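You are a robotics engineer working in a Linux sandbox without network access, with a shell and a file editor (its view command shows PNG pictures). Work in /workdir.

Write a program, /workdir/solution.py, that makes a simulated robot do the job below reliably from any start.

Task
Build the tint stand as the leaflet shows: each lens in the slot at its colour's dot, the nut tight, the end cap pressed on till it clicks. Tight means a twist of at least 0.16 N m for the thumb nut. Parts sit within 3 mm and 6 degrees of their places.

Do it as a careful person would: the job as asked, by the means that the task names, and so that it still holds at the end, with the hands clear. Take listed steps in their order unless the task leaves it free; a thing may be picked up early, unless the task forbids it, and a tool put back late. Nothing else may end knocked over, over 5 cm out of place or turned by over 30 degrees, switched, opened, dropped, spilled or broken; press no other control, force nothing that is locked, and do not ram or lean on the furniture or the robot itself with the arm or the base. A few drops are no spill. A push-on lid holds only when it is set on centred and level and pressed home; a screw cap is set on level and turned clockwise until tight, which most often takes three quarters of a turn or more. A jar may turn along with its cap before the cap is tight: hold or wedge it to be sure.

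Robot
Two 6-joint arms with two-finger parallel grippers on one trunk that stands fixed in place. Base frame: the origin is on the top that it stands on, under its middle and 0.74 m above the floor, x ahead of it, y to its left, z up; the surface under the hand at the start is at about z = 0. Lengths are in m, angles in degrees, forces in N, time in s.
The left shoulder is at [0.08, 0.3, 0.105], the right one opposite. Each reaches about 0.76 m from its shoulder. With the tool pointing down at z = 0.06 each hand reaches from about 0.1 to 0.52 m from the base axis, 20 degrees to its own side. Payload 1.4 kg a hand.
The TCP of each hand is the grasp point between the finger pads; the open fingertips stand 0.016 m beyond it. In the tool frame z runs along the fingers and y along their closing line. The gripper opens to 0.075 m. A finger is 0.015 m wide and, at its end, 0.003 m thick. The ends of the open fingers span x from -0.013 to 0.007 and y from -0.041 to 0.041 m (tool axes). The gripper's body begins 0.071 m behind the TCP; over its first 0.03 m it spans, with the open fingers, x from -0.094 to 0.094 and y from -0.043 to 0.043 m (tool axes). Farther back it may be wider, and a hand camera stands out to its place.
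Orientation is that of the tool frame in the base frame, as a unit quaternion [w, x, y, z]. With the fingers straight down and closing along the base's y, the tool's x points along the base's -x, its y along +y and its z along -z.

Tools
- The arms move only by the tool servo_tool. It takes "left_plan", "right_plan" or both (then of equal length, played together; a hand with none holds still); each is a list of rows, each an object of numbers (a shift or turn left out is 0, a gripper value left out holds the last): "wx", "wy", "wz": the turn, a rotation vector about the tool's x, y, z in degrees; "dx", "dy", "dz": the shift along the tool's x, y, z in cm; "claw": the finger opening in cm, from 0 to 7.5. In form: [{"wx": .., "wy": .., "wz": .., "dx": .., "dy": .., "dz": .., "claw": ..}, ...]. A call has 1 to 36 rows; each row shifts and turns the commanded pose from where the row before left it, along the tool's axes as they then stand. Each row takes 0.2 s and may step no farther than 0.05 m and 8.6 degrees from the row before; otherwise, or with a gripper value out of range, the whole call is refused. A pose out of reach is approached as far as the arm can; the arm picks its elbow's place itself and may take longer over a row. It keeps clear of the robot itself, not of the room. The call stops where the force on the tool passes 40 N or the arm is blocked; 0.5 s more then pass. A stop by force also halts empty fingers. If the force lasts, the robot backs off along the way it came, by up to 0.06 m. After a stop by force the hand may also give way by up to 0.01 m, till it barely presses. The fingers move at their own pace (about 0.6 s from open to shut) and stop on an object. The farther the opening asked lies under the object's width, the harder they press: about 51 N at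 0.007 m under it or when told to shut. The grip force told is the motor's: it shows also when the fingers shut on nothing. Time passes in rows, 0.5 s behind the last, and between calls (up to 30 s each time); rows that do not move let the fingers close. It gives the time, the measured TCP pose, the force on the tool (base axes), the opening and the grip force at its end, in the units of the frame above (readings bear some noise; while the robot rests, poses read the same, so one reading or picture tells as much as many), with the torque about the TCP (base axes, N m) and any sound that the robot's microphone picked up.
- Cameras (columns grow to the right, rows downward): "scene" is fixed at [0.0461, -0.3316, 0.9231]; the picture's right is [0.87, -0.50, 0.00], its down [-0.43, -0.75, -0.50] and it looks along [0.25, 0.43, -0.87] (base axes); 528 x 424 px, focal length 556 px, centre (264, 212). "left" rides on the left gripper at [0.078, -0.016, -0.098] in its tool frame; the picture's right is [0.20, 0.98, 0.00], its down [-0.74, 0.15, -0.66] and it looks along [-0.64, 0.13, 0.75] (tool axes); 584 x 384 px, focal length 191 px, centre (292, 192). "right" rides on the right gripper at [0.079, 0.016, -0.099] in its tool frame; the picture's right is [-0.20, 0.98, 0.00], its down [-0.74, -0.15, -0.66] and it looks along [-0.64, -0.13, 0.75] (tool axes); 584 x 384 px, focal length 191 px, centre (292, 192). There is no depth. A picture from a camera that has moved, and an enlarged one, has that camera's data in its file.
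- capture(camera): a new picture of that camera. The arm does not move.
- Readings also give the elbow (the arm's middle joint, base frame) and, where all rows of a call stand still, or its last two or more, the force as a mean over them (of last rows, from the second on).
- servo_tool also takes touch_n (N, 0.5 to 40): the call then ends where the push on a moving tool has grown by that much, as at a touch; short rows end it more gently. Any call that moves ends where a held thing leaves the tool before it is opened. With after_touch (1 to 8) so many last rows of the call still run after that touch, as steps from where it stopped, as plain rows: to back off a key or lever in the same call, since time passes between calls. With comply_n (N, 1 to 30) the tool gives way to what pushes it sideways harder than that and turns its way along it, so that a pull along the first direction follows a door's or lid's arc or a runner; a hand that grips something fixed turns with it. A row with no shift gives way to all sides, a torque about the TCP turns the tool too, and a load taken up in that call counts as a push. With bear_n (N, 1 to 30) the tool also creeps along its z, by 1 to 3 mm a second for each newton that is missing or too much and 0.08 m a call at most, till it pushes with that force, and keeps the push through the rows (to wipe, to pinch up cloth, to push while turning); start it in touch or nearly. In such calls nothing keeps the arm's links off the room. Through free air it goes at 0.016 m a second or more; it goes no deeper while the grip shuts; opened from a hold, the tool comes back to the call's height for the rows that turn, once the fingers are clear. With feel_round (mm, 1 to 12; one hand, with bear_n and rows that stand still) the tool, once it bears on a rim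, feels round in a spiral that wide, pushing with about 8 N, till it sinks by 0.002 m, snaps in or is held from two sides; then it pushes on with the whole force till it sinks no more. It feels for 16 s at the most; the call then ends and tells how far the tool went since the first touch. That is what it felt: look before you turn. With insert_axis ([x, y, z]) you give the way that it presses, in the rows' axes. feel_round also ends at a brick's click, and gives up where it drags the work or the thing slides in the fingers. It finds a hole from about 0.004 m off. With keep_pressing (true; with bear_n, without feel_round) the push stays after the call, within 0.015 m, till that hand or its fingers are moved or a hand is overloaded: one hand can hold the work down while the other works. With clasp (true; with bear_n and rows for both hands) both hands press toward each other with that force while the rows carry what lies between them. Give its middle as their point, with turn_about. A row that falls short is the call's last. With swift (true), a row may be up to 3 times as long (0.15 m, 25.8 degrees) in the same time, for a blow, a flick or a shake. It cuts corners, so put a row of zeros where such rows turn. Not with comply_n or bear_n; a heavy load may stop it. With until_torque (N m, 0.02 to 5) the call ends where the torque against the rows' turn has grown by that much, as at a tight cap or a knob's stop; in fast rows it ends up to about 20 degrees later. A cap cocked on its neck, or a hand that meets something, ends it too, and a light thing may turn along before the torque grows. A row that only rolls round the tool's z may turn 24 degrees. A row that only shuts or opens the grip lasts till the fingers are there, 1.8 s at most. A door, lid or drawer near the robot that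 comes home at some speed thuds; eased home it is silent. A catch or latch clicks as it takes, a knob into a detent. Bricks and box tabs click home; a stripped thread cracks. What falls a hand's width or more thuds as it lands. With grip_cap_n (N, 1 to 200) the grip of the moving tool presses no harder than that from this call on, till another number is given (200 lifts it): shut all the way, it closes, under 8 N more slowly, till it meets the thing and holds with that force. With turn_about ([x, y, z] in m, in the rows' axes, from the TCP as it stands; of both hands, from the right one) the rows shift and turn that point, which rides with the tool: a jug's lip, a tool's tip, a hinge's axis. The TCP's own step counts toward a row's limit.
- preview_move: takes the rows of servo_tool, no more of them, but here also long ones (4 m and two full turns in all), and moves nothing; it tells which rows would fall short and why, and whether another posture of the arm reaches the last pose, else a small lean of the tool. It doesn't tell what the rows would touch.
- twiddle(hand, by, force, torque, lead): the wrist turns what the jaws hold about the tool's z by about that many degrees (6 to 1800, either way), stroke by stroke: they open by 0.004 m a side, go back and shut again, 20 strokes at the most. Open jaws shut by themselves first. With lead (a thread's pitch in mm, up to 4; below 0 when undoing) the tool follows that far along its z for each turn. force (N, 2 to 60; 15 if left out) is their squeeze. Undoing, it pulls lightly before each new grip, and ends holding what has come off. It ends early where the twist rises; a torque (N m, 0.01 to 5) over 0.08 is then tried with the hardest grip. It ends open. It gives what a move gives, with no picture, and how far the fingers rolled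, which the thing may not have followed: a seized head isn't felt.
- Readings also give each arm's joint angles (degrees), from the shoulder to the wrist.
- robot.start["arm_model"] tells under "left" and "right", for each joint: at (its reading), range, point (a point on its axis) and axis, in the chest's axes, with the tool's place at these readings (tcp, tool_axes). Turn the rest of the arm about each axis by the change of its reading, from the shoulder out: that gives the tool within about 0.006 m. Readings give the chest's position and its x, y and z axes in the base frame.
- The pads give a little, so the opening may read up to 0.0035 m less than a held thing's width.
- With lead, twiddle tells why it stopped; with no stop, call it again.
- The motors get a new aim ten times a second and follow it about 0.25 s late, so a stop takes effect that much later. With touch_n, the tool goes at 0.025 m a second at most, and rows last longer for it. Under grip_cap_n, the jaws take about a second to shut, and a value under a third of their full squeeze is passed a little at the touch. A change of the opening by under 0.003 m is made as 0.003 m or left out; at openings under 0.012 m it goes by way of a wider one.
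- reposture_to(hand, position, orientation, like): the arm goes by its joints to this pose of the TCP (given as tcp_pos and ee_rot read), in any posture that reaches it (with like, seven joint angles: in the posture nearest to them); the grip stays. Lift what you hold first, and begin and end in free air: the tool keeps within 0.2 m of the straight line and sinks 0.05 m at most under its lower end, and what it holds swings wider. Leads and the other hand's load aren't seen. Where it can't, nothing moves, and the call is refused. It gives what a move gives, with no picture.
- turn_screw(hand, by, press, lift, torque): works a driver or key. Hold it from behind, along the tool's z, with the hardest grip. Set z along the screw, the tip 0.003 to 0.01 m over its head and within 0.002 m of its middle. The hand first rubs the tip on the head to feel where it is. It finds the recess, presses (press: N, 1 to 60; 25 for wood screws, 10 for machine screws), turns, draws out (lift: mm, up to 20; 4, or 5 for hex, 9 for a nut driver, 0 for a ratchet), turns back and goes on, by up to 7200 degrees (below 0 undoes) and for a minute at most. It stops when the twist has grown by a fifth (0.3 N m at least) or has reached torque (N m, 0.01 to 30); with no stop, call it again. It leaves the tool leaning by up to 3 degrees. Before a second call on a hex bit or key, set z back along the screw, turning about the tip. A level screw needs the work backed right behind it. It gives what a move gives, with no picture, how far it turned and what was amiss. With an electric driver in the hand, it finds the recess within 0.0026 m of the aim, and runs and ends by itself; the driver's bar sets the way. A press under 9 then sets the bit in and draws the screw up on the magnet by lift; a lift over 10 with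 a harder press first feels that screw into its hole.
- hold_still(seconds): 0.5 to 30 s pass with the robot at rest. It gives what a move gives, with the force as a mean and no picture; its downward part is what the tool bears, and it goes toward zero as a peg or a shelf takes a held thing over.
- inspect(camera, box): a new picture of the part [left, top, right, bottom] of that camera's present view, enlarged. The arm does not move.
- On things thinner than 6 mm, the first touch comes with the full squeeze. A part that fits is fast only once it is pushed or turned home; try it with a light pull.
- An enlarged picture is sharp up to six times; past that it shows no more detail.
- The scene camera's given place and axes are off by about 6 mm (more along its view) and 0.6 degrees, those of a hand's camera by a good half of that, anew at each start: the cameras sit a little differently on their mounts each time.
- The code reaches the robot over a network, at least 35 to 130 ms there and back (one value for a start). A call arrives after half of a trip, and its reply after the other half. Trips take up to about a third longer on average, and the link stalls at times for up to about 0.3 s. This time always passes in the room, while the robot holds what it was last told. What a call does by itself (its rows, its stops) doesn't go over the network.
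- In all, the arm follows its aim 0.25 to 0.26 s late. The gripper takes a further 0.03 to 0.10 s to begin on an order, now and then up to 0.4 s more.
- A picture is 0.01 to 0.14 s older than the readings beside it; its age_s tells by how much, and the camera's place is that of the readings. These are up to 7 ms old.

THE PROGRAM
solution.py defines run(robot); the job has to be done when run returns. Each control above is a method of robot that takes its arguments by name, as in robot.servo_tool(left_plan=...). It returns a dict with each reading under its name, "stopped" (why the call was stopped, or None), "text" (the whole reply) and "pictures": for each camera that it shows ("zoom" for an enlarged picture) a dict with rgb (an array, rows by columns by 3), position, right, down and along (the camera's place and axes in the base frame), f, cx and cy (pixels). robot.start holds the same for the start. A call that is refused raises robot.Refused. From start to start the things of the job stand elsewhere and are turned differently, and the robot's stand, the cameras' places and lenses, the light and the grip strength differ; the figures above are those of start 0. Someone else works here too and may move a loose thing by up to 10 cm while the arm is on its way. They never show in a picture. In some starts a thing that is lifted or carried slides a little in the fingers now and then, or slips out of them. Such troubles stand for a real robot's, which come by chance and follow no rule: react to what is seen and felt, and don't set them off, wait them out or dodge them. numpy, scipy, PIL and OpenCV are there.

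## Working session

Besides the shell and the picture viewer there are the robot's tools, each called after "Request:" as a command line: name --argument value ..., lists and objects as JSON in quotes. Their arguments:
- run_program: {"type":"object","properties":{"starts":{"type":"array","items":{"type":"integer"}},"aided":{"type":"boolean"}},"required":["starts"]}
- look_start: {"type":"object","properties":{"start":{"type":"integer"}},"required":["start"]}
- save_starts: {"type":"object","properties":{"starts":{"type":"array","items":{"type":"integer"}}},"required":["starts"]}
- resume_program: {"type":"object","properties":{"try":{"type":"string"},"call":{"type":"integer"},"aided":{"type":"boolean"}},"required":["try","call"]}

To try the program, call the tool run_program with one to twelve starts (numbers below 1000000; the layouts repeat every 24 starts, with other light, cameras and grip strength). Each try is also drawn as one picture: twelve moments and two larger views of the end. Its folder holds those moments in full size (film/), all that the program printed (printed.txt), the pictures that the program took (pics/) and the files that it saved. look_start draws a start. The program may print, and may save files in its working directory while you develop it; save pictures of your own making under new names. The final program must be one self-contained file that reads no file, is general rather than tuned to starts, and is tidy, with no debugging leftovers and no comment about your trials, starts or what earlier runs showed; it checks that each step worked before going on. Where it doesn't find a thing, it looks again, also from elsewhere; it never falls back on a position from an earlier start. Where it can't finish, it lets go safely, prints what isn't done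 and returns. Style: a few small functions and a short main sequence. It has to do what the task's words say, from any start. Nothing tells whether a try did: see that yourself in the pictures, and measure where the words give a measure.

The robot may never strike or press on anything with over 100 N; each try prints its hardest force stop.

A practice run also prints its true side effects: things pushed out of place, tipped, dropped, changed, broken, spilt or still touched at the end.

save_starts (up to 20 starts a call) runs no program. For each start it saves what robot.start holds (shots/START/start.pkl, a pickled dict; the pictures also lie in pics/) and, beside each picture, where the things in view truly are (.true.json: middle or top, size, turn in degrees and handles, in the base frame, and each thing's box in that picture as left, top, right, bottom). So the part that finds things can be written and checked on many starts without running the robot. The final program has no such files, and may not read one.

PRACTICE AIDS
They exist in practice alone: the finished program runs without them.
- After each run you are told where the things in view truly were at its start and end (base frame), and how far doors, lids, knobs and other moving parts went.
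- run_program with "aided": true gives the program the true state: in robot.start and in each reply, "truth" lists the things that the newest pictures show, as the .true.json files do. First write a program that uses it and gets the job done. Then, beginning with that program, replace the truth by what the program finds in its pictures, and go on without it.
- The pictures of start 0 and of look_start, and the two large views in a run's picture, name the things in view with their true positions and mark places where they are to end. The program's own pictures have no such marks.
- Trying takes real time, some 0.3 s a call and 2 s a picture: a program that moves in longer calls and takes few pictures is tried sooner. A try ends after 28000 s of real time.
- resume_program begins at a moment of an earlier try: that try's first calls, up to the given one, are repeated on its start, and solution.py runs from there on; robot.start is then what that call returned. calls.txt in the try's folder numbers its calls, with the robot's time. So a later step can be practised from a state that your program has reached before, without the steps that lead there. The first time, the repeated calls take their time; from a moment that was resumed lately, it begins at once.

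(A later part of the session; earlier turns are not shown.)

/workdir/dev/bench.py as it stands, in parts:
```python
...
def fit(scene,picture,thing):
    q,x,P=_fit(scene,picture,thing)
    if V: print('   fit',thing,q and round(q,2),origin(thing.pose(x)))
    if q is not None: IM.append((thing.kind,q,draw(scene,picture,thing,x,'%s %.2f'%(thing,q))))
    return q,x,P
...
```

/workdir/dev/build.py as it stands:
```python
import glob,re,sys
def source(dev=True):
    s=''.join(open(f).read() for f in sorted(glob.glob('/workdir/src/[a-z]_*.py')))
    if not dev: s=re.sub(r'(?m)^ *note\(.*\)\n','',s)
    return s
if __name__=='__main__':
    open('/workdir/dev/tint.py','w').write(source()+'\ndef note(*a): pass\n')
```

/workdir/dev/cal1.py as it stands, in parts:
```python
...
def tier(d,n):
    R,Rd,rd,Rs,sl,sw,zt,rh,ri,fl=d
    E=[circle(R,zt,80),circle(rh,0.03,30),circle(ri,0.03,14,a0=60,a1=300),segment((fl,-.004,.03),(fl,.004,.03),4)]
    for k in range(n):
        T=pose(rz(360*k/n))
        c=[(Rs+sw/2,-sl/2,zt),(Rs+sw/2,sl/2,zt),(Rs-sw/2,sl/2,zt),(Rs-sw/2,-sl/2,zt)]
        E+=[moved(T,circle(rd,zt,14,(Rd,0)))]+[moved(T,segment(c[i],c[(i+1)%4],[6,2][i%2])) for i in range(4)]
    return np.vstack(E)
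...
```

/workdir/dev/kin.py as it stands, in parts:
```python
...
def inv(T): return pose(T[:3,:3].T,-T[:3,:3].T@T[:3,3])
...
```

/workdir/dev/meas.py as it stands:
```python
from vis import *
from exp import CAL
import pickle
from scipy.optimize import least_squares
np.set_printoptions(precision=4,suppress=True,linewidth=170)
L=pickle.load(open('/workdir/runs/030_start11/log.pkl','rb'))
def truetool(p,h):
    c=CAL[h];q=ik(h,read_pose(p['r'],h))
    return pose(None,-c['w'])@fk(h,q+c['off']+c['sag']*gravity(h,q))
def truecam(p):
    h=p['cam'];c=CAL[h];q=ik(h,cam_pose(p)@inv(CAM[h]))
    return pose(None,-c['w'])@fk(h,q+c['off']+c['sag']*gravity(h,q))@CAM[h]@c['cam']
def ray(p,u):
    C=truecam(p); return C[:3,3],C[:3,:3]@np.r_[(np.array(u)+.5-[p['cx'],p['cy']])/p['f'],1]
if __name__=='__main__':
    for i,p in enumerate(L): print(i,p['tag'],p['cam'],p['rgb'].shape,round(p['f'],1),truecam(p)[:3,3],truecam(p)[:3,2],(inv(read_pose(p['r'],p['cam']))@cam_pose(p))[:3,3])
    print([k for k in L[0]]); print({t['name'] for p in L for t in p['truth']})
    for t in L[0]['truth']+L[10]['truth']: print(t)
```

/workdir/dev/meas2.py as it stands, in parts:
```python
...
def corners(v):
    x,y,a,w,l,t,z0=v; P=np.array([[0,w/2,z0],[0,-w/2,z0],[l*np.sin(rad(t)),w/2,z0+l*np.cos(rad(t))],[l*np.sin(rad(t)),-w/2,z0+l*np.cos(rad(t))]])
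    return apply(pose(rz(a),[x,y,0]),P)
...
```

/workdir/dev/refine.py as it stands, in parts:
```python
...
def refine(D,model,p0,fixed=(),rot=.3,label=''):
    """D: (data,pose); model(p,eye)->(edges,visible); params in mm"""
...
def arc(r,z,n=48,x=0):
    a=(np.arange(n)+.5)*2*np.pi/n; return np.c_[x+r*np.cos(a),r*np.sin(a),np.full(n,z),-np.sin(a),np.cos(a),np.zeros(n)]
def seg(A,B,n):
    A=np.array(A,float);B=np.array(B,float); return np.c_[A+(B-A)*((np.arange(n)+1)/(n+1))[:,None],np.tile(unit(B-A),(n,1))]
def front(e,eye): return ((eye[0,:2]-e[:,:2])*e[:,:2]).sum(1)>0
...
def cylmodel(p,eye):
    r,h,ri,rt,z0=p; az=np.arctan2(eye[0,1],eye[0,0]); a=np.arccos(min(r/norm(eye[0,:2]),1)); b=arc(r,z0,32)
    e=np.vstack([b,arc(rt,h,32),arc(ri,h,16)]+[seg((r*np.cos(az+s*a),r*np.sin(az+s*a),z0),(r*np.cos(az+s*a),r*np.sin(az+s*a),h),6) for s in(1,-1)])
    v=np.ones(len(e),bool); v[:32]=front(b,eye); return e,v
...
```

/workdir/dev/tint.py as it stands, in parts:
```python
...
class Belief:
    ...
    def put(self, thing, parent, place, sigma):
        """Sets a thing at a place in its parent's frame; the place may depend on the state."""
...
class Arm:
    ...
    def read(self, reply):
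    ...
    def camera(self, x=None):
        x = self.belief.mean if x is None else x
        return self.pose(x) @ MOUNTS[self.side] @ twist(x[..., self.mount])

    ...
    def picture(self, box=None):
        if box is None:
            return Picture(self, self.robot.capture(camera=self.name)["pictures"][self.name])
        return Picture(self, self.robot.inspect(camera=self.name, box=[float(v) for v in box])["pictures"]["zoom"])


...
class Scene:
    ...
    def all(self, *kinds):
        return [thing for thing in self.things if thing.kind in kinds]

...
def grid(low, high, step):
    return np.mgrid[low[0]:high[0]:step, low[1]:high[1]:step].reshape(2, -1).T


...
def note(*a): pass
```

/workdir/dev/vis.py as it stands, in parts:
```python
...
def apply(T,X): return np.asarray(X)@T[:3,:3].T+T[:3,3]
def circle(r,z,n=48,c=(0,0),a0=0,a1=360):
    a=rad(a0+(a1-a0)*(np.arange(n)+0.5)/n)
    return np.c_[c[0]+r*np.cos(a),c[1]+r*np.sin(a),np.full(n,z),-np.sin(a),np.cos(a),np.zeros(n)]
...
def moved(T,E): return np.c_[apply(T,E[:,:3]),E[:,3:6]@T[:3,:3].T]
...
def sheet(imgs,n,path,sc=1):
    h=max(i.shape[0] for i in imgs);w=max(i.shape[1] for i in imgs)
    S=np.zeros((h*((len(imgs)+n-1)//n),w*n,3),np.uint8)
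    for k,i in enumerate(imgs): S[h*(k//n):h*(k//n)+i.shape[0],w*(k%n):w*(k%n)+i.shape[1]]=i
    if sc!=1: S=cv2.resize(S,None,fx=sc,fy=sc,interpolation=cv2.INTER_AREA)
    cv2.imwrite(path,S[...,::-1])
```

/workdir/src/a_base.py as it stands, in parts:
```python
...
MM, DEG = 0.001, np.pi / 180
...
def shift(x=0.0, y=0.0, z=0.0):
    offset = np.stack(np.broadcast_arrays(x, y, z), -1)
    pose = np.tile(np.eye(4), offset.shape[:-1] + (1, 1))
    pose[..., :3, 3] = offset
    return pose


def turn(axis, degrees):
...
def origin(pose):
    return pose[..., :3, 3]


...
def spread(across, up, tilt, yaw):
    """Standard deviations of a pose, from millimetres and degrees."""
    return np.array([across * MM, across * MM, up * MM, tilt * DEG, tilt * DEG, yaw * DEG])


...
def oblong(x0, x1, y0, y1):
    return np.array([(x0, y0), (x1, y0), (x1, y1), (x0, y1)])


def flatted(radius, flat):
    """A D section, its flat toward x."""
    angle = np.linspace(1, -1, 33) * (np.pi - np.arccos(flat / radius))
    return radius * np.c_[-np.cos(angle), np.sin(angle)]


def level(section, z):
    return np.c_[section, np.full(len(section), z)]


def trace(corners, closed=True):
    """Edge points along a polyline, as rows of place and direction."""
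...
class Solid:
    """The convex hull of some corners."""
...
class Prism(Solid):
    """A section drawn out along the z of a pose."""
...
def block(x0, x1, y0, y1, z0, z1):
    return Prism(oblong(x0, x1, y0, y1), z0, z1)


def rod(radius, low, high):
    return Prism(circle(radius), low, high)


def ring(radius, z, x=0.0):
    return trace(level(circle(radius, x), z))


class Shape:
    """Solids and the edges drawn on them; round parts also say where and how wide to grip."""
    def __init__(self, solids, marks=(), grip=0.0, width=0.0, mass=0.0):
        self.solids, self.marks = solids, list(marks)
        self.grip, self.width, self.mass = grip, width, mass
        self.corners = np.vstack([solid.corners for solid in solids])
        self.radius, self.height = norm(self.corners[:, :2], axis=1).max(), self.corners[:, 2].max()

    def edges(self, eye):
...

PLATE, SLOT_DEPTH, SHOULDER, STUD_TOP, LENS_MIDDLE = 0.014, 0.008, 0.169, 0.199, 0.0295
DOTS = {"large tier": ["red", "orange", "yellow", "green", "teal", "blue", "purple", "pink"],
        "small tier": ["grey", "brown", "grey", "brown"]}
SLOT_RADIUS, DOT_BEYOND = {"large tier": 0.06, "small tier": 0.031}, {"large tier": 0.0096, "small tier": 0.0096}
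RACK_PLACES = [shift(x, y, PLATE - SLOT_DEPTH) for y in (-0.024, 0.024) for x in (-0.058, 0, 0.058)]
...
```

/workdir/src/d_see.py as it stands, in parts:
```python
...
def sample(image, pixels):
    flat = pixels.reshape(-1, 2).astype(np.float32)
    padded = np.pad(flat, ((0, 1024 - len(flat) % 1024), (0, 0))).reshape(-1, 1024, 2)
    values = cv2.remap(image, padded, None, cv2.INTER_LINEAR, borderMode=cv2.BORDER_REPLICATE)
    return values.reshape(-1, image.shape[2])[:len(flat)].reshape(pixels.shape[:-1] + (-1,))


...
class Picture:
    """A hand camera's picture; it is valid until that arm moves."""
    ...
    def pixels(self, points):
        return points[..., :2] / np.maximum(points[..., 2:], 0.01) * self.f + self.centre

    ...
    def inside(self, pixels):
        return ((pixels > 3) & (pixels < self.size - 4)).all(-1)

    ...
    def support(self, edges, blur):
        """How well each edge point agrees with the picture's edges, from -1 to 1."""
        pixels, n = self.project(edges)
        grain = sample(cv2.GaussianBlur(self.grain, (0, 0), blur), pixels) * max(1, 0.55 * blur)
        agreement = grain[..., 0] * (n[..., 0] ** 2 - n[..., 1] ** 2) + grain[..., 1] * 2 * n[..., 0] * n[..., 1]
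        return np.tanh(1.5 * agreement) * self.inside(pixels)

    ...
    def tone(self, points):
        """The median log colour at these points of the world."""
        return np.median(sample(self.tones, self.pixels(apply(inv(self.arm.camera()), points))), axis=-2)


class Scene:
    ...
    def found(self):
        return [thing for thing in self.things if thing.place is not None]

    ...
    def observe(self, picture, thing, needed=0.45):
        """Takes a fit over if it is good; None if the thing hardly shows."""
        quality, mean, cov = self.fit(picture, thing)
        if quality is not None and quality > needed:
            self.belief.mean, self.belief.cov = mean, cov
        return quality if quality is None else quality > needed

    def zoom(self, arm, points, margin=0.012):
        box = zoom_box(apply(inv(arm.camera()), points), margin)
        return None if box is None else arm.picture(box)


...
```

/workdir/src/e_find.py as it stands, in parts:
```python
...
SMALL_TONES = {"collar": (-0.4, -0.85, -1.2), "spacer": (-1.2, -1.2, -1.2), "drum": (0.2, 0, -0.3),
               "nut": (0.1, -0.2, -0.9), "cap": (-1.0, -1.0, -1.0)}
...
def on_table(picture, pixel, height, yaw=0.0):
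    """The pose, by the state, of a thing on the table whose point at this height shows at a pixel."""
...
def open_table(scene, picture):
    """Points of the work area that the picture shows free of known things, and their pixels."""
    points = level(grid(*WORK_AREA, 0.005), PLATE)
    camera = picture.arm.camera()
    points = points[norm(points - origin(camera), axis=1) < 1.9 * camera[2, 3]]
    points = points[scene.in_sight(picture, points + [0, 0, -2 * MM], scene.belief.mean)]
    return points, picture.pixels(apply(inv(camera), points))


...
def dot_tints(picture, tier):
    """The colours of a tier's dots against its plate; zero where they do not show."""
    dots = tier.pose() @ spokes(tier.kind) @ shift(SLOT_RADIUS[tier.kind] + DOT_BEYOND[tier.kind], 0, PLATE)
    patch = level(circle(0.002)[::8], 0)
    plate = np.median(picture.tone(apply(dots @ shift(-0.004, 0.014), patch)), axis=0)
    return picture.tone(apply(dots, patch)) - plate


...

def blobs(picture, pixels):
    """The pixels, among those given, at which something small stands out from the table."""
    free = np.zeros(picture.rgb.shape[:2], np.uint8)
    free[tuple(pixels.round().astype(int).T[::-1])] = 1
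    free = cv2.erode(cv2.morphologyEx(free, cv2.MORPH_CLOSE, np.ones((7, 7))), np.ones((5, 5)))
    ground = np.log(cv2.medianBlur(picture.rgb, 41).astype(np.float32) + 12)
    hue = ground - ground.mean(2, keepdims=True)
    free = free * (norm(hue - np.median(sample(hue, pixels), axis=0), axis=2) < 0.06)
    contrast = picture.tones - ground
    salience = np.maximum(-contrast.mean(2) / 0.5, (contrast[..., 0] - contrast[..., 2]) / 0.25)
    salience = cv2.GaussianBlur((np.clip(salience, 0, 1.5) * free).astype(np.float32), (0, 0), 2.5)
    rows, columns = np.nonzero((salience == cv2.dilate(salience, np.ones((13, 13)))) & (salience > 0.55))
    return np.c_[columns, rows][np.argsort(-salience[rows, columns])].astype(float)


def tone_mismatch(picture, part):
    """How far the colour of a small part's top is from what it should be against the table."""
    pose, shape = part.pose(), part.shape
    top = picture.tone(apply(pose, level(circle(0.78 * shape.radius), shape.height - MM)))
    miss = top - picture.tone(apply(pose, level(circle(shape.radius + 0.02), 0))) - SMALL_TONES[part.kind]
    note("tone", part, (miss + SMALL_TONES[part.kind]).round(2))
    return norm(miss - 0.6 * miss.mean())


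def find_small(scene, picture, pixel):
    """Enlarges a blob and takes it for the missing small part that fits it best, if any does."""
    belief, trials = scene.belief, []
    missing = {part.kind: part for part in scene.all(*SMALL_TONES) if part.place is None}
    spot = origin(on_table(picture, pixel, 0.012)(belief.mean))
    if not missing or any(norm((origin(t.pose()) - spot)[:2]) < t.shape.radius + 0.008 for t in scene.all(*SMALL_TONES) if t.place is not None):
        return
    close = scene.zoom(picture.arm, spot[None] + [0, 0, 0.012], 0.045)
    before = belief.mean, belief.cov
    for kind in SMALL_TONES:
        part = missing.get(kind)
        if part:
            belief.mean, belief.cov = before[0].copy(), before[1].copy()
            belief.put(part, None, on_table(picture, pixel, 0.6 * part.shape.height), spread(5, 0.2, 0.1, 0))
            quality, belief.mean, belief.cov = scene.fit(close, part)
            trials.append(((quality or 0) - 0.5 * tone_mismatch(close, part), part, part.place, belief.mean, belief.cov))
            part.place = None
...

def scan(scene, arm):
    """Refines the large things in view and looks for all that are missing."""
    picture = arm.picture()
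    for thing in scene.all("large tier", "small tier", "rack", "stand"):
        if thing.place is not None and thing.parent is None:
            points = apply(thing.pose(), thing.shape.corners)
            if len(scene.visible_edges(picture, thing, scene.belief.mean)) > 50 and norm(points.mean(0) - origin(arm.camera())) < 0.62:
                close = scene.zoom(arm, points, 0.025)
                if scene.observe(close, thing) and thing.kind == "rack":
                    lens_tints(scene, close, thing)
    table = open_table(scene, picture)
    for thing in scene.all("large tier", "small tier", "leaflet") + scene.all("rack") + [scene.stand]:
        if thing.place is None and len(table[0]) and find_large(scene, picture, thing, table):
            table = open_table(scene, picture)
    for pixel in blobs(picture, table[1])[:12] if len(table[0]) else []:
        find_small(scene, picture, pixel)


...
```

```bash
cd /workdir/dev; cat > t2.py <<'E'
from refine import *
from meas import truecam
from vis import sheet
D=pickle.load(open('/tmp/c1.pkl','rb'))+pickle.load(open('/tmp/c2.pkl','rb'))
get=lambda k,q=.7:[(d,T) for kk,qq,d,T,e in D if kk==k and qq>q]
IM=[]
def show(model,p,T,P,ids,crop=None):
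    for i in ids:
        e,v=model(p*MM,origin(inv(T[i]))[None]); u=P[i].pixels(apply(T[i],e[v][:,:3])); im=cv2.resize(P[i].rgb,None,fx=2,fy=2,interpolation=cv2.INTER_CUBIC)
        for a in ((u+.5)*2-.5).round().astype(int): cv2.circle(im,tuple(a.tolist()),1,(0,255,0),-1)
        c=np.clip(((u[P[i].inside(u)].mean(0))*2).astype(int),[220,220],[948,548]); IM.append(im[c[1]-220:c[1]+220,c[0]-220:c[0]+220])
def base(p,eye):
    r,z0,zc,rt,h=p; b=arc(r,z0,48); c=arc(r,zc,48)
    return np.vstack([b,c,arc(rt,h,48),arc(.003,.199,12)]),np.r_[front(b,eye),np.ones(108,bool)]
p,T,P=refine(get('stand'),base,[60,0,12,58,14],[0],label='base'); show(base,p,T,P,[0,7])
for k,p0 in [('collar',[20,14,6.5,20,0]),('spacer',[11,28,6.5,11,0]),('drum',[18.8,26,6.5,18.8,0]),('nut',[14.7,16,5,14.7,4]),('cap',[9,16.5,6.2,9,0])]:
    print(k,len(get(k)))
L=pickle.load(open('/workdir/runs/012_start11/log.pkl','rb'))
for k,X,p0,fx in [('collar',[.562,-.278],[20,14,6.5,20,0],[0,4]),('spacer',[.379,-.09],[11,28,6.5,11,0],[0,4]),('drum',[.431,.095],[18.8,26,6.5,18.8,0],[4]),('nut',[.342,-.368],[14.7,16,5,14.7,4],[1]),('cap',[.335,-.307],[9,14,6.2,9,0],[4])]:
    Q=[]
    for p in L:
        if p['tag']!=k: continue
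        pic=Picture(None,p); T=inv(truecam(p))@shift(*X); G=grid((-.008,-.008),(.008,.008),.0007); Ts=T@shift(G[:,0],G[:,1])
        e,v=cylmodel(np.array(p0)*MM,origin(inv(T))[None]); Q.append((p,Ts[pic.support(moved(Ts,e[v]),2.5).mean(1).argmax()]))
    if k=='cap':
        def m(p,eye):
            e,v=cylmodel(p[:5],eye); e[64:80,2]=p[5]; return e,v
        p,T,P=refine(Q,m,p0+[17],fx,label=k); show(m,p,T,P,[0,1])
    else: p,T,P=refine(Q,cylmodel,p0,fx,label=k); show(cylmodel,p,T,P,[0])
def top(p,eye):
    r,rt,zc,zt,rs,fl,zs,z1=p; az=np.arctan2(eye[0,1],eye[0,0]); a=np.arccos(r/norm(eye[0,:2]))
    sec=flatted(rs,fl); ey=eye[0,0]+1j*eye[0,1]; b=np.angle((sec@[1,1j]-ey)/-ey); c=arc(r,zc,16); d=arc(rs,zs,24)
    e=np.vstack([c,d,arc(rt,zt,16)]+[seg((r*np.cos(az+s*a),r*np.sin(az+s*a),.172),(r*np.cos(az+s*a),r*np.sin(az+s*a),.196),14) for s in(1,-1)]+[seg((*sec[i],.14),(*sec[i],.167),14) for i in (b.argmin(),b.argmax())])
    v=np.ones(len(e),bool); v[:16]=front(c,eye); v[16:40]=front(d,eye)&(np.arange(24)>3)&(np.arange(24)<20); return e,v
Q=[]
for f in ('017','019'):
  for p in pickle.load(open(f'/workdir/runs/{f}_start11/log.pkl','rb')):
    if p['f']>900:
        pic=Picture(None,p); T=inv(truecam(p))@shift(.198,-.064)@turn('z',-77); G=grid((-.008,-.008),(.008,.008),.0004); Ts=shift(G[:,0],G[:,1])@T
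        e,v=top(np.array([4,3,197.8,199,6,3.8,168,0])*MM,origin(inv(T))[None])
        if pic.inside(pic.pixels(apply(T,e[:,:3]))).mean()>.7: Q.append((p,Ts[pic.support(moved(Ts,e[v]),2).mean(1).argmax()]))
p,T,P=refine(Q,top,[4,3,197.8,199,6,3.8,168,0],[3],label='top'); show(top,p,T,P,range(min(4,len(Q))))
sheet(IM,4,'/workdir/pics/m2.png')
E
python t2.py
```

```text
base 27 [60.     -0.5644 11.3984 58.2153 13.7786] inl 0.87
collar 15
spacer 24
drum 15
nut 7
cap 3
collar 1 [20.     12.9038  6.5284 20.0108  0.    ] inl 0.92
spacer 1 [11.     27.4015  6.6828 11.1404  0.    ] inl 0.99
drum 1 [19.064  24.93    6.555  19.0795  0.    ] inl 0.93
nut 2 [14.084  16.      4.9426 14.0444  2.6761] inl 0.78
cap 2 [ 8.4827 12.4106  5.5805  8.5335  0.     15.9709] inl 0.89
top 7 [  3.9699   2.9943 197.2761 199.       5.9578   3.1626 167.9272   0.    ] inl 0.91
```

View /workdir/pics/m2.png

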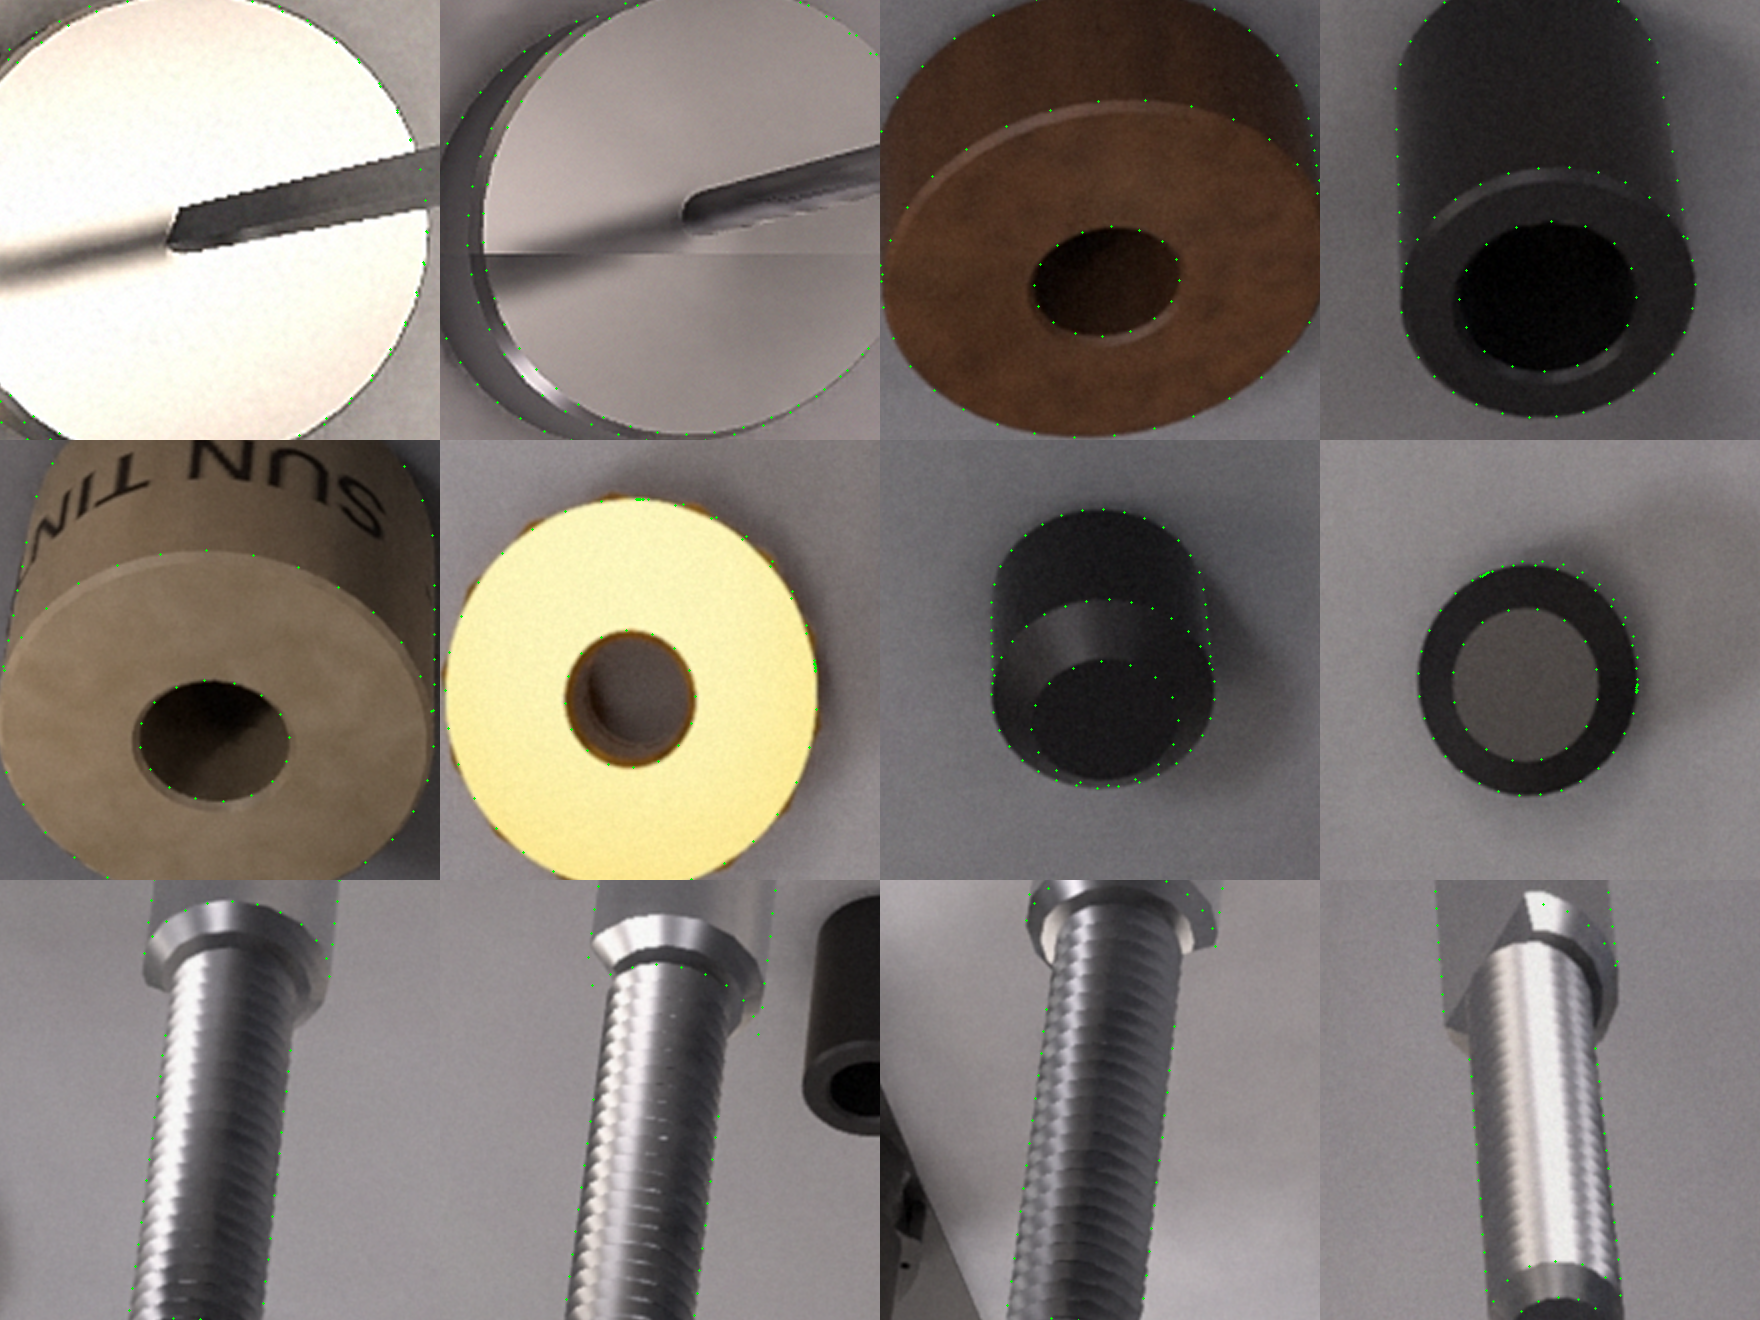

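```bash
cd /workdir/src; python - <<'E'
s=open('a_base.py').read()
i=s.index('PLATE, SLOT_DEPTH'); 
s=s[:i]+'''PLATE, SLOT_DEPTH, SHOULDER, STUD_TOP, LENS_MIDDLE = 0.014, 0.008, 0.168, 0.199, 0.0295
DOTS = {"large tier": ["red", "orange", "yellow", "green", "teal", "blue", "purple", "pink"],
        "small tier": ["grey", "brown", "grey", "brown"]}
SLOT_RADIUS, DOT_BEYOND = {"large tier": 0.06005, "small tier": 0.03105}, 0.00955
RACK_PLACES = [shift(x, y, PLATE - SLOT_DEPTH) for y in (-0.024, 0.024) for x in (-0.058, 0, 0.058)]


def spokes(kind):
    return turn("z", np.linspace(0, 360, len(DOTS[kind]), endpoint=False))


def tier_shape(kind, radius, mass):
    slot = SLOT_RADIUS[kind]
    marks = np.r_[ring(0.00535, PLATE, slot + DOT_BEYOND),
                  trace(level(oblong(slot - 0.0023, slot + 0.0023, -0.0093, 0.0093), PLATE))]
    hole = trace(level(flatted(0.0063, 0.00355), 0.0299))
    return Shape([rod(radius, 0, PLATE), rod(0.0138, PLATE, 0.0299)],
                 [hole, *moved(spokes(kind), marks)], 0.019, 0.0276, mass)


def stand_shape(shaft):
    return Shape([rod(0.060, 0, 0.0117), Prism(shaft, PLATE, SHOULDER), rod(0.004, SHOULDER + 2 * MM, 0.1973)],
                 [ring(0.0583, PLATE), ring(0.003, STUD_TOP)], 0.14, 0.011, 1.3)


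def leaflet_shape():
    face = [(0, 0.211, 0.003), (0, -0.211, 0.003), (0.124, -0.211, 0.268), (0.124, 0.211, 0.268)]
    return Shape([Solid(face + [(0.2, 0.211, 0), (0.2, -0.211, 0)])],
                 [trace([face[i - 1], face[i]], False)[::2] for i in range(4)])


SHAPES = {
    "stand": stand_shape(circle(0.006)),
    "large tier": tier_shape("large tier", 0.078, 0.2),
    "small tier": tier_shape("small tier", 0.048, 0.08),
    "collar": Shape([rod(0.020, 0.0005, 0.0135)], [ring(0.0066, 0.0137)], 0.005, 0.040),
    "spacer": Shape([rod(0.011, 0.0003, 0.0277)], [ring(0.0066, 0.0278)], 0.012, 0.022),
    "drum": Shape([rod(0.019, 0.0005, 0.0255)], [ring(0.0066, 0.0257)], 0.010, 0.038),
    "nut": Shape([rod(0.0142, 0.003, 0.016), rod(0.008, 0, 0.003)], [ring(0.005, 0.016)], 0.0055, 0.029),
    "cap": Shape([rod(0.0085, 0, 0.0125)], [ring(0.0056, 0.016)], 0.0055, 0.017),
    "lens": Shape([Prism(circle(0.021), -0.002, 0.002, shift(z=LENS_MIDDLE) @ turn("x", 90)),
                   block(-0.009, 0.009, -0.002, 0.002, 0, 0.0105)], [], 0.029, 0.004),
    "rack": Shape([block(-0.083, 0.083, -0.0385, 0.0385, 0, PLATE)]),
    "leaflet": leaflet_shape(),
}
'''
s=s.replace("""        self.radius, self.height = norm(self.corners[:, :2], axis=1).max(), self.corners[:, 2].max()
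""","""        self.radius = norm(self.corners[:, :2], axis=1).max()
        self.height = max(points[:, 2].max() for points in [self.corners, *marks])
""")
open('a_base.py','w').write(s)
s=open('e_find.py').read()
s=s.replace("DOT_BEYOND[tier.kind]","DOT_BEYOND")
i=s.index('def blobs('); j=s.index('def scan(')
s=s[:i]+'''def blobs(picture, pixels):
    """The middles of the compact spots, among the pixels given, that stand out from the table."""
    free = np.zeros(picture.rgb.shape[:2], np.uint8)
    free[tuple(pixels.round().astype(int).T[::-1])] = 1
    free = cv2.morphologyEx(free, cv2.MORPH_CLOSE, np.ones((7, 7)))
    ground = np.log(cv2.medianBlur(picture.rgb, 41).astype(np.float32) + 12)
    hue, contrast = ground - ground.mean(2, keepdims=True), picture.tones - ground
    grey = norm(hue - np.median(sample(hue, pixels), axis=0), axis=2) < 0.06
    odd = (contrast.mean(2) < -0.35) | (contrast[..., 0] - contrast[..., 2] > 0.18)
    odd = cv2.morphologyEx(odd.astype(np.uint8), cv2.MORPH_OPEN, np.ones((3, 3)))
    count, labels, _, middles = cv2.connectedComponentsWithStats(odd * free * grey)
    for k in range(1, count):
        spot = (labels == k).astype(np.uint8)
        rim = cv2.dilate(spot, np.ones((7, 7))) > spot
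        if 15 < spot.sum() < 900 and odd[rim].mean() < 0.15 and free[rim].mean() > 0.7:
            yield middles[k]


def tone_mismatch(picture, part):
    """How far the colour of a small part's top is from what it should be against the table."""
    pose, shape = part.pose(), part.shape
    top = picture.tone(apply(pose, level(circle(0.78 * shape.radius), shape.height - MM)))
    miss = top - picture.tone(apply(pose, level(circle(shape.radius + 0.02), 0))) - SMALL_TONES[part.kind]
    note("tone", part, (miss + SMALL_TONES[part.kind]).round(2))
    return norm(miss - 0.6 * miss.mean())


def find_small(scene, picture, pixel):
    """Enlarges a blob and takes it for the small part that fits it best, if one of that kind is missing."""
    belief, trials = scene.belief, []
    missing = {part.kind: part for part in scene.all(*SMALL_TONES) if part.place is None}
    spot = origin(on_table(picture, pixel, 0.012)(belief.mean))
    known = [t for t in scene.found() if t.kind in SMALL_TONES and norm(origin(t.pose()) - spot) < t.shape.radius + 0.012]
    if known or not missing:
        return
    close = scene.zoom(picture.arm, spot[None] + [0, 0, 0.012], 0.045)
    part, before = next(iter(missing.values())), (belief.mean, belief.cov)
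    true_kind = part.kind
    for part.kind in SMALL_TONES:
        part.shape, belief.mean, belief.cov = SHAPES[part.kind], before[0].copy(), before[1].copy()
        belief.put(part, None, on_table(picture, pixel, 0.6 * part.shape.height), spread(3, 0.2, 0.1, 0))
        quality, belief.mean, belief.cov = scene.fit(close, part)
        trials.append(((quality or 0) - 0.5 * tone_mismatch(close, part), part.kind))
    part.kind, part.shape, part.place, (belief.mean, belief.cov) = true_kind, SHAPES[true_kind], None, before
    note("small", spot.round(3), [(t[1], round(float(t[0]), 2)) for t in sorted(trials)[:-4:-1]])
    score, kind = max(trials)
    if score > 0.45 and kind in missing:
        belief.put(missing[kind], None, on_table(picture, pixel, 0.6 * SHAPES[kind].height), spread(3, 0.2, 0.1, 0))
        scene.observe(close, missing[kind])


'''+s[j:]
s=s.replace("for pixel in blobs(picture, table[1])[:12] if len(table[0]) else []:","for pixel in blobs(picture, table[1]) if len(table[0]) else []:")
s=s.replace("< 1.9 * camera[2, 3]]","< 1.6 * camera[2, 3]]")
open('e_find.py','w').write(s)
E
cd ../dev; python build.py; for i in 6 4; do python bench.py $i v | grep -v "tone\|fit \(collar\|spacer\|drum\|nut\|cap\)" | cut -c1-170; done
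```

```text
   fit fingers 0.98 [0.327 0.418 0.308]
   fit fingers 1.0 [0.328 0.417 0.31 ]
pose 0
   fit large tier 0.23 [0.258 0.106 0.   ]
   fit large tier 0.16 [0.253 0.085 0.   ]
   fit small tier 0.26 [0.431 0.227 0.   ]
   fit small tier 0.21 [ 0.244 -0.152  0.   ]
   fit rack 0.68 [0.422 0.171 0.   ]
   fit rack 0.24 [0.359 0.118 0.   ]
   fit rack 0.55 [ 0.565 -0.053 -0.   ]
    small [0.678 0.308 0.   ] [('cap', -0.03), ('drum', -0.04), ('spacer', -0.13)]
    small [0.548 0.024 0.   ] [('cap', 0.06), ('spacer', 0.01), ('collar', -0.05)]
    small [0.651 0.412 0.   ] [('drum', -0.06), ('cap', -0.09), ('spacer', -0.11)]
    small [0.636 0.47  0.   ] [('cap', -0.07), ('drum', -0.08), ('spacer', -0.13)]
    small [0.418 0.062 0.   ] [('drum', -0.01), ('cap', -0.02), ('collar', -0.07)]
    small [0.41  0.265 0.   ] [('cap', 0.02), ('drum', 0.0), ('spacer', -0.1)]
    small [ 0.315 -0.001  0.   ] [('cap', 0.16), ('drum', 0.07), ('nut', -0.13)]
    small [0.265 0.125 0.   ] [('drum', 0.05), ('collar', -0.07), ('nut', -0.14)]
    small [0.412 0.606 0.   ] [('cap', 0.06), ('drum', -0.06), ('spacer', -0.06)]
    small [ 0.216 -0.055  0.   ] [('drum', 0.07), ('cap', 0.05), ('spacer', -0.06)]
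    small [0.236 0.012 0.   ] [('drum', 0.18), ('cap', 0.17), ('nut', 0.16)]
    small [ 0.212 -0.067  0.   ] [('cap', 0.11), ('drum', 0.04), ('nut', -0.07)]
    small [0.081 0.101 0.   ] [('cap', 0.13), ('drum', -0.04), ('spacer', -0.06)]
    small [0.082 0.222 0.   ] [('cap', 0.04), ('collar', -0.01), ('drum', -0.11)]
pose 1
   fit rack 0.32 [0.435 0.184 0.   ]
   fit large tier 0.59 [0.185 0.112 0.   ]
    orient large tier [0.88 0.68 0.51 0.45 0.54 0.72 0.9  0.99] [0.47 0.4  0.36 0.38 0.54 0.43 0.37 0.52]
   fit small tier 0.24 [ 0.333 -0.231  0.   ]
   fit small tier 0.27 [ 0.585 -0.137 -0.   ]
   fit leaflet 1.0 [ 0.449 -0.101  0.006]
   fit rack 0.28 [ 0.196 -0.113 -0.   ]
   fit rack 0.36 [ 0.132 -0.111 -0.   ]
   fit stand 0.31 [ 0.183 -0.091  0.   ]
    small [ 0.206 -0.272  0.   ] [('drum', 0.04), ('cap', -0.03), ('nut', -0.08)]
    small [ 0.165 -0.237  0.   ] [('drum', 0.11), ('nut', -0.03), ('collar', -0.14)]
    small [ 0.293 -0.215  0.   ] [('cap', 0.02), ('drum', -0.02), ('nut', -0.15)]
    small [ 0.309 -0.202  0.   ] [('cap', 0.03), ('drum', -0.07), ('spacer', -0.14)]
    small [ 0.338 -0.187  0.   ] [('drum', 0.03), ('cap', -0.05), ('nut', -0.08)]
    small [ 0.166 -0.138  0.   ] [('cap', 0.26), ('drum', 0.13), ('spacer', 0.08)]
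    small [ 0.337 -0.051  0.   ] [('drum', 0.68), ('collar', 0.24), ('cap', 0.18)]
    small [ 0.19  -0.029  0.   ] [('drum', 0.0), ('cap', -0.03), ('collar', -0.23)]
    small [0.592 0.164 0.   ] [('drum', -0.07), ('cap', -0.17), ('spacer', -0.19)]
    small [0.572 0.281 0.   ] [('drum', -0.04), ('cap', -0.14), ('spacer', -0.18)]
    small [0.556 0.399 0.   ] [('drum', -0.08), ('spacer', -0.13), ('cap', -0.14)]
pose 2
   fit rack 0.11 [0.534 0.267 0.   ]
   fit rack 0.27 [ 0.618  0.302 -0.   ]
    small [0.4  0.64 0.  ] [('cap', 0.22), ('spacer', -0.0), ('drum', -0.05)]
    small [0.667 0.29  0.   ] [('drum', -0.06), ('cap', -0.15), ('spacer', -0.15)]
    small [0.096 0.355 0.   ] [('cap', 0.14), ('spacer', 0.06), ('drum', -0.0)]
    small [0.067 0.19  0.   ] [('cap', 0.28), ('spacer', 0.04), ('drum', -0.06)]
   fit fingers 0.99 [ 0.326 -0.418  0.308]
   fit fingers 0.98 [ 0.326 -0.418  0.309]
pose 3
   fit small tier 0.87 [ 0.175 -0.222 -0.   ]
    orient small tier [0.94 1.   0.94 1.  ] [0.25 0.47 0.28 0.89]
   fit rack 0.63 [ 0.348 -0.255 -0.   ]
   fit stand 0.76 [ 0.205 -0.053 -0.   ]
    small [ 0.685 -0.449  0.   ] [('spacer', -0.09), ('drum', -0.1), ('cap', -0.2)]
    small [0.275 0.074 0.   ] [('drum', -0.09), ('collar', -0.23), ('nut', -0.24)]
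    small [ 0.27  -0.374  0.   ] [('spacer', 0.79), ('cap', 0.57), ('nut', 0.14)]
    small [ 0.199 -0.319  0.   ] [('nut', 0.81), ('drum', 0.2), ('collar', 0.04)]
    small [ 0.075 -0.213  0.   ] [('cap', 0.09), ('spacer', -0.11), ('drum', -0.12)]
pose 4
   fit large tier 0.11 [0.19  0.113 0.   ]
   fit small tier 0.9 [ 0.172 -0.22   0.   ]
   fit stand 0.6 [ 0.197 -0.055 -0.   ]
    small [0.068 0.208 0.   ] [('cap', 0.07), ('spacer', -0.11), ('collar', -0.11)]
    small [ 0.676 -0.464  0.   ] [('spacer', -0.02), ('cap', -0.05), ('drum', -0.08)]
    small [ 0.055 -0.207  0.   ] [('cap', 0.05), ('drum', -0.04), ('collar', -0.09)]
pose 5
    small [ 0.674 -0.517  0.   ] [('drum', -0.08), ('spacer', -0.08), ('cap', -0.14)]
    small [ 0.174 -0.492  0.   ] [('spacer', 0.73), ('cap', 0.47), ('drum', 0.06)]
    small [ 0.347 -0.411  0.   ] [('cap', 0.82), ('spacer', 0.2), ('drum', 0.1)]
    small [ 0.117 -0.41   0.   ] [('collar', 0.76), ('drum', 0.66), ('cap', 0.14)]
6 pics 73 t 24 miss [] [[-6, 1], [-37, -27, 5], [-7, 0, 0], [-14, -7]] gre gre pin ora bro blu red bro tea pur yel gre 
   fit fingers 0.99 [0.326 0.417 0.308]
   fit fingers 1.0 [0.327 0.416 0.309]
pose 0
   fit large tier 0.93 [ 0.227  0.218 -0.   ]
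    orient large tier [0.53 0.71 0.91 1.   0.88 0.68 0.51 0.45] [0.43 0.33 0.56 0.89 0.55 0.4  0.46 0.42]
   fit small tier 0.18 [0.451 0.259 0.   ]
   fit small tier 0.16 [ 0.271 -0.004 -0.   ]
   fit leaflet 0.97 [ 0.529 -0.031  0.001]
   fit rack 0.67 [ 0.444  0.206 -0.   ]
   fit rack 0.21 [0.193 0.328 0.   ]
   fit rack 0.39 [ 0.202 -0.055  0.   ]
   fit stand 0.95 [ 0.249 -0.029 -0.   ]
    small [0.472 0.022 0.   ] [('drum', 0.83), ('collar', 0.33), ('nut', 0.01)]
    small [0.477 0.666 0.   ] [('cap', 0.09), ('spacer', -0.03), ('drum', -0.06)]
    small [0.074 0.216 0.   ] [('cap', 0.05), ('drum', -0.04), ('nut', -0.05)]
pose 1
   fit large tier 0.96 [0.22  0.216 0.   ]
   fit rack 0.79 [ 0.436  0.201 -0.   ]
   fit stand 0.85 [ 0.24 -0.03 -0.  ]
   fit small tier 0.89 [ 0.186 -0.208  0.   ]
    orient small tier [0.95 1.   0.95 1.  ] [0.37 0.43 0.28 0.9 ]
   fit rack 0.15 [ 0.297  0.074 -0.   ]
    small [ 0.353 -0.24   0.   ] [('nut', 0.7), ('collar', 0.11), ('drum', 0.06)]
    small [ 0.448 -0.197  0.   ] [('cap', 0.03), ('drum', -0.04), ('spacer', -0.12)]
    small [ 0.356 -0.173  0.   ] [('spacer', 0.75), ('cap', 0.16), ('drum', 0.09)]
    small [ 0.066 -0.203  0.   ] [('cap', 0.08), ('drum', -0.1), ('spacer', -0.1)]
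    small [0.066 0.212 0.   ] [('cap', 0.05), ('spacer', -0.01), ('collar', -0.04)]
pose 2
   fit large tier 0.95 [0.224 0.216 0.   ]
   fit rack 0.15 [0.589 0.251 0.   ]
   fit rack 0.12 [0.519 0.274 0.   ]
    small [0.456 0.667 0.   ] [('cap', 0.13), ('spacer', 0.06), ('drum', -0.1)]
    small [0.064 0.601 0.   ] [('cap', 0.05), ('spacer', -0.07), ('drum', -0.13)]
    small [0.084 0.386 0.   ] [('cap', 0.15), ('spacer', 0.05), ('drum', 0.03)]
    small [0.084 0.22  0.   ] [('cap', 0.14), ('spacer', 0.05), ('drum', -0.02)]
   fit fingers 0.99 [ 0.327 -0.419  0.308]
   fit fingers 0.99 [ 0.327 -0.418  0.308]
pose 3
   fit small tier 0.98 [ 0.202 -0.204  0.   ]
   fit stand 0.91 [ 0.254 -0.023 -0.   ]
   fit rack 0.85 [ 0.468 -0.272 -0.   ]
    small [ 0.549 -0.28   0.   ] [('spacer', 0.92), ('cap', 0.39), ('drum', 0.07)]
    small [ 0.331 -0.401  0.   ] [('cap', 0.86), ('spacer', 0.42), ('drum', 0.15)]
    small [ 0.219 -0.373  0.   ] [('collar', 0.82), ('drum', 0.72), ('cap', 0.33)]
pose 4
   fit large tier 0.98 [0.232 0.221 0.   ]
   fit small tier 0.96 [ 0.21  -0.204  0.   ]
   fit rack 0.75 [ 0.448  0.215 -0.   ]
   fit stand 0.88 [ 0.259 -0.024 -0.   ]
pose 5
   fit small tier 0.99 [ 0.21  -0.204  0.   ]
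4 pics 48 t 15 miss [] [[6, 4], [-1, 3, 2], [12, 2, 2], [17, 2]] gre gre pin ora bro blu red bro tea pur yel gre 
```

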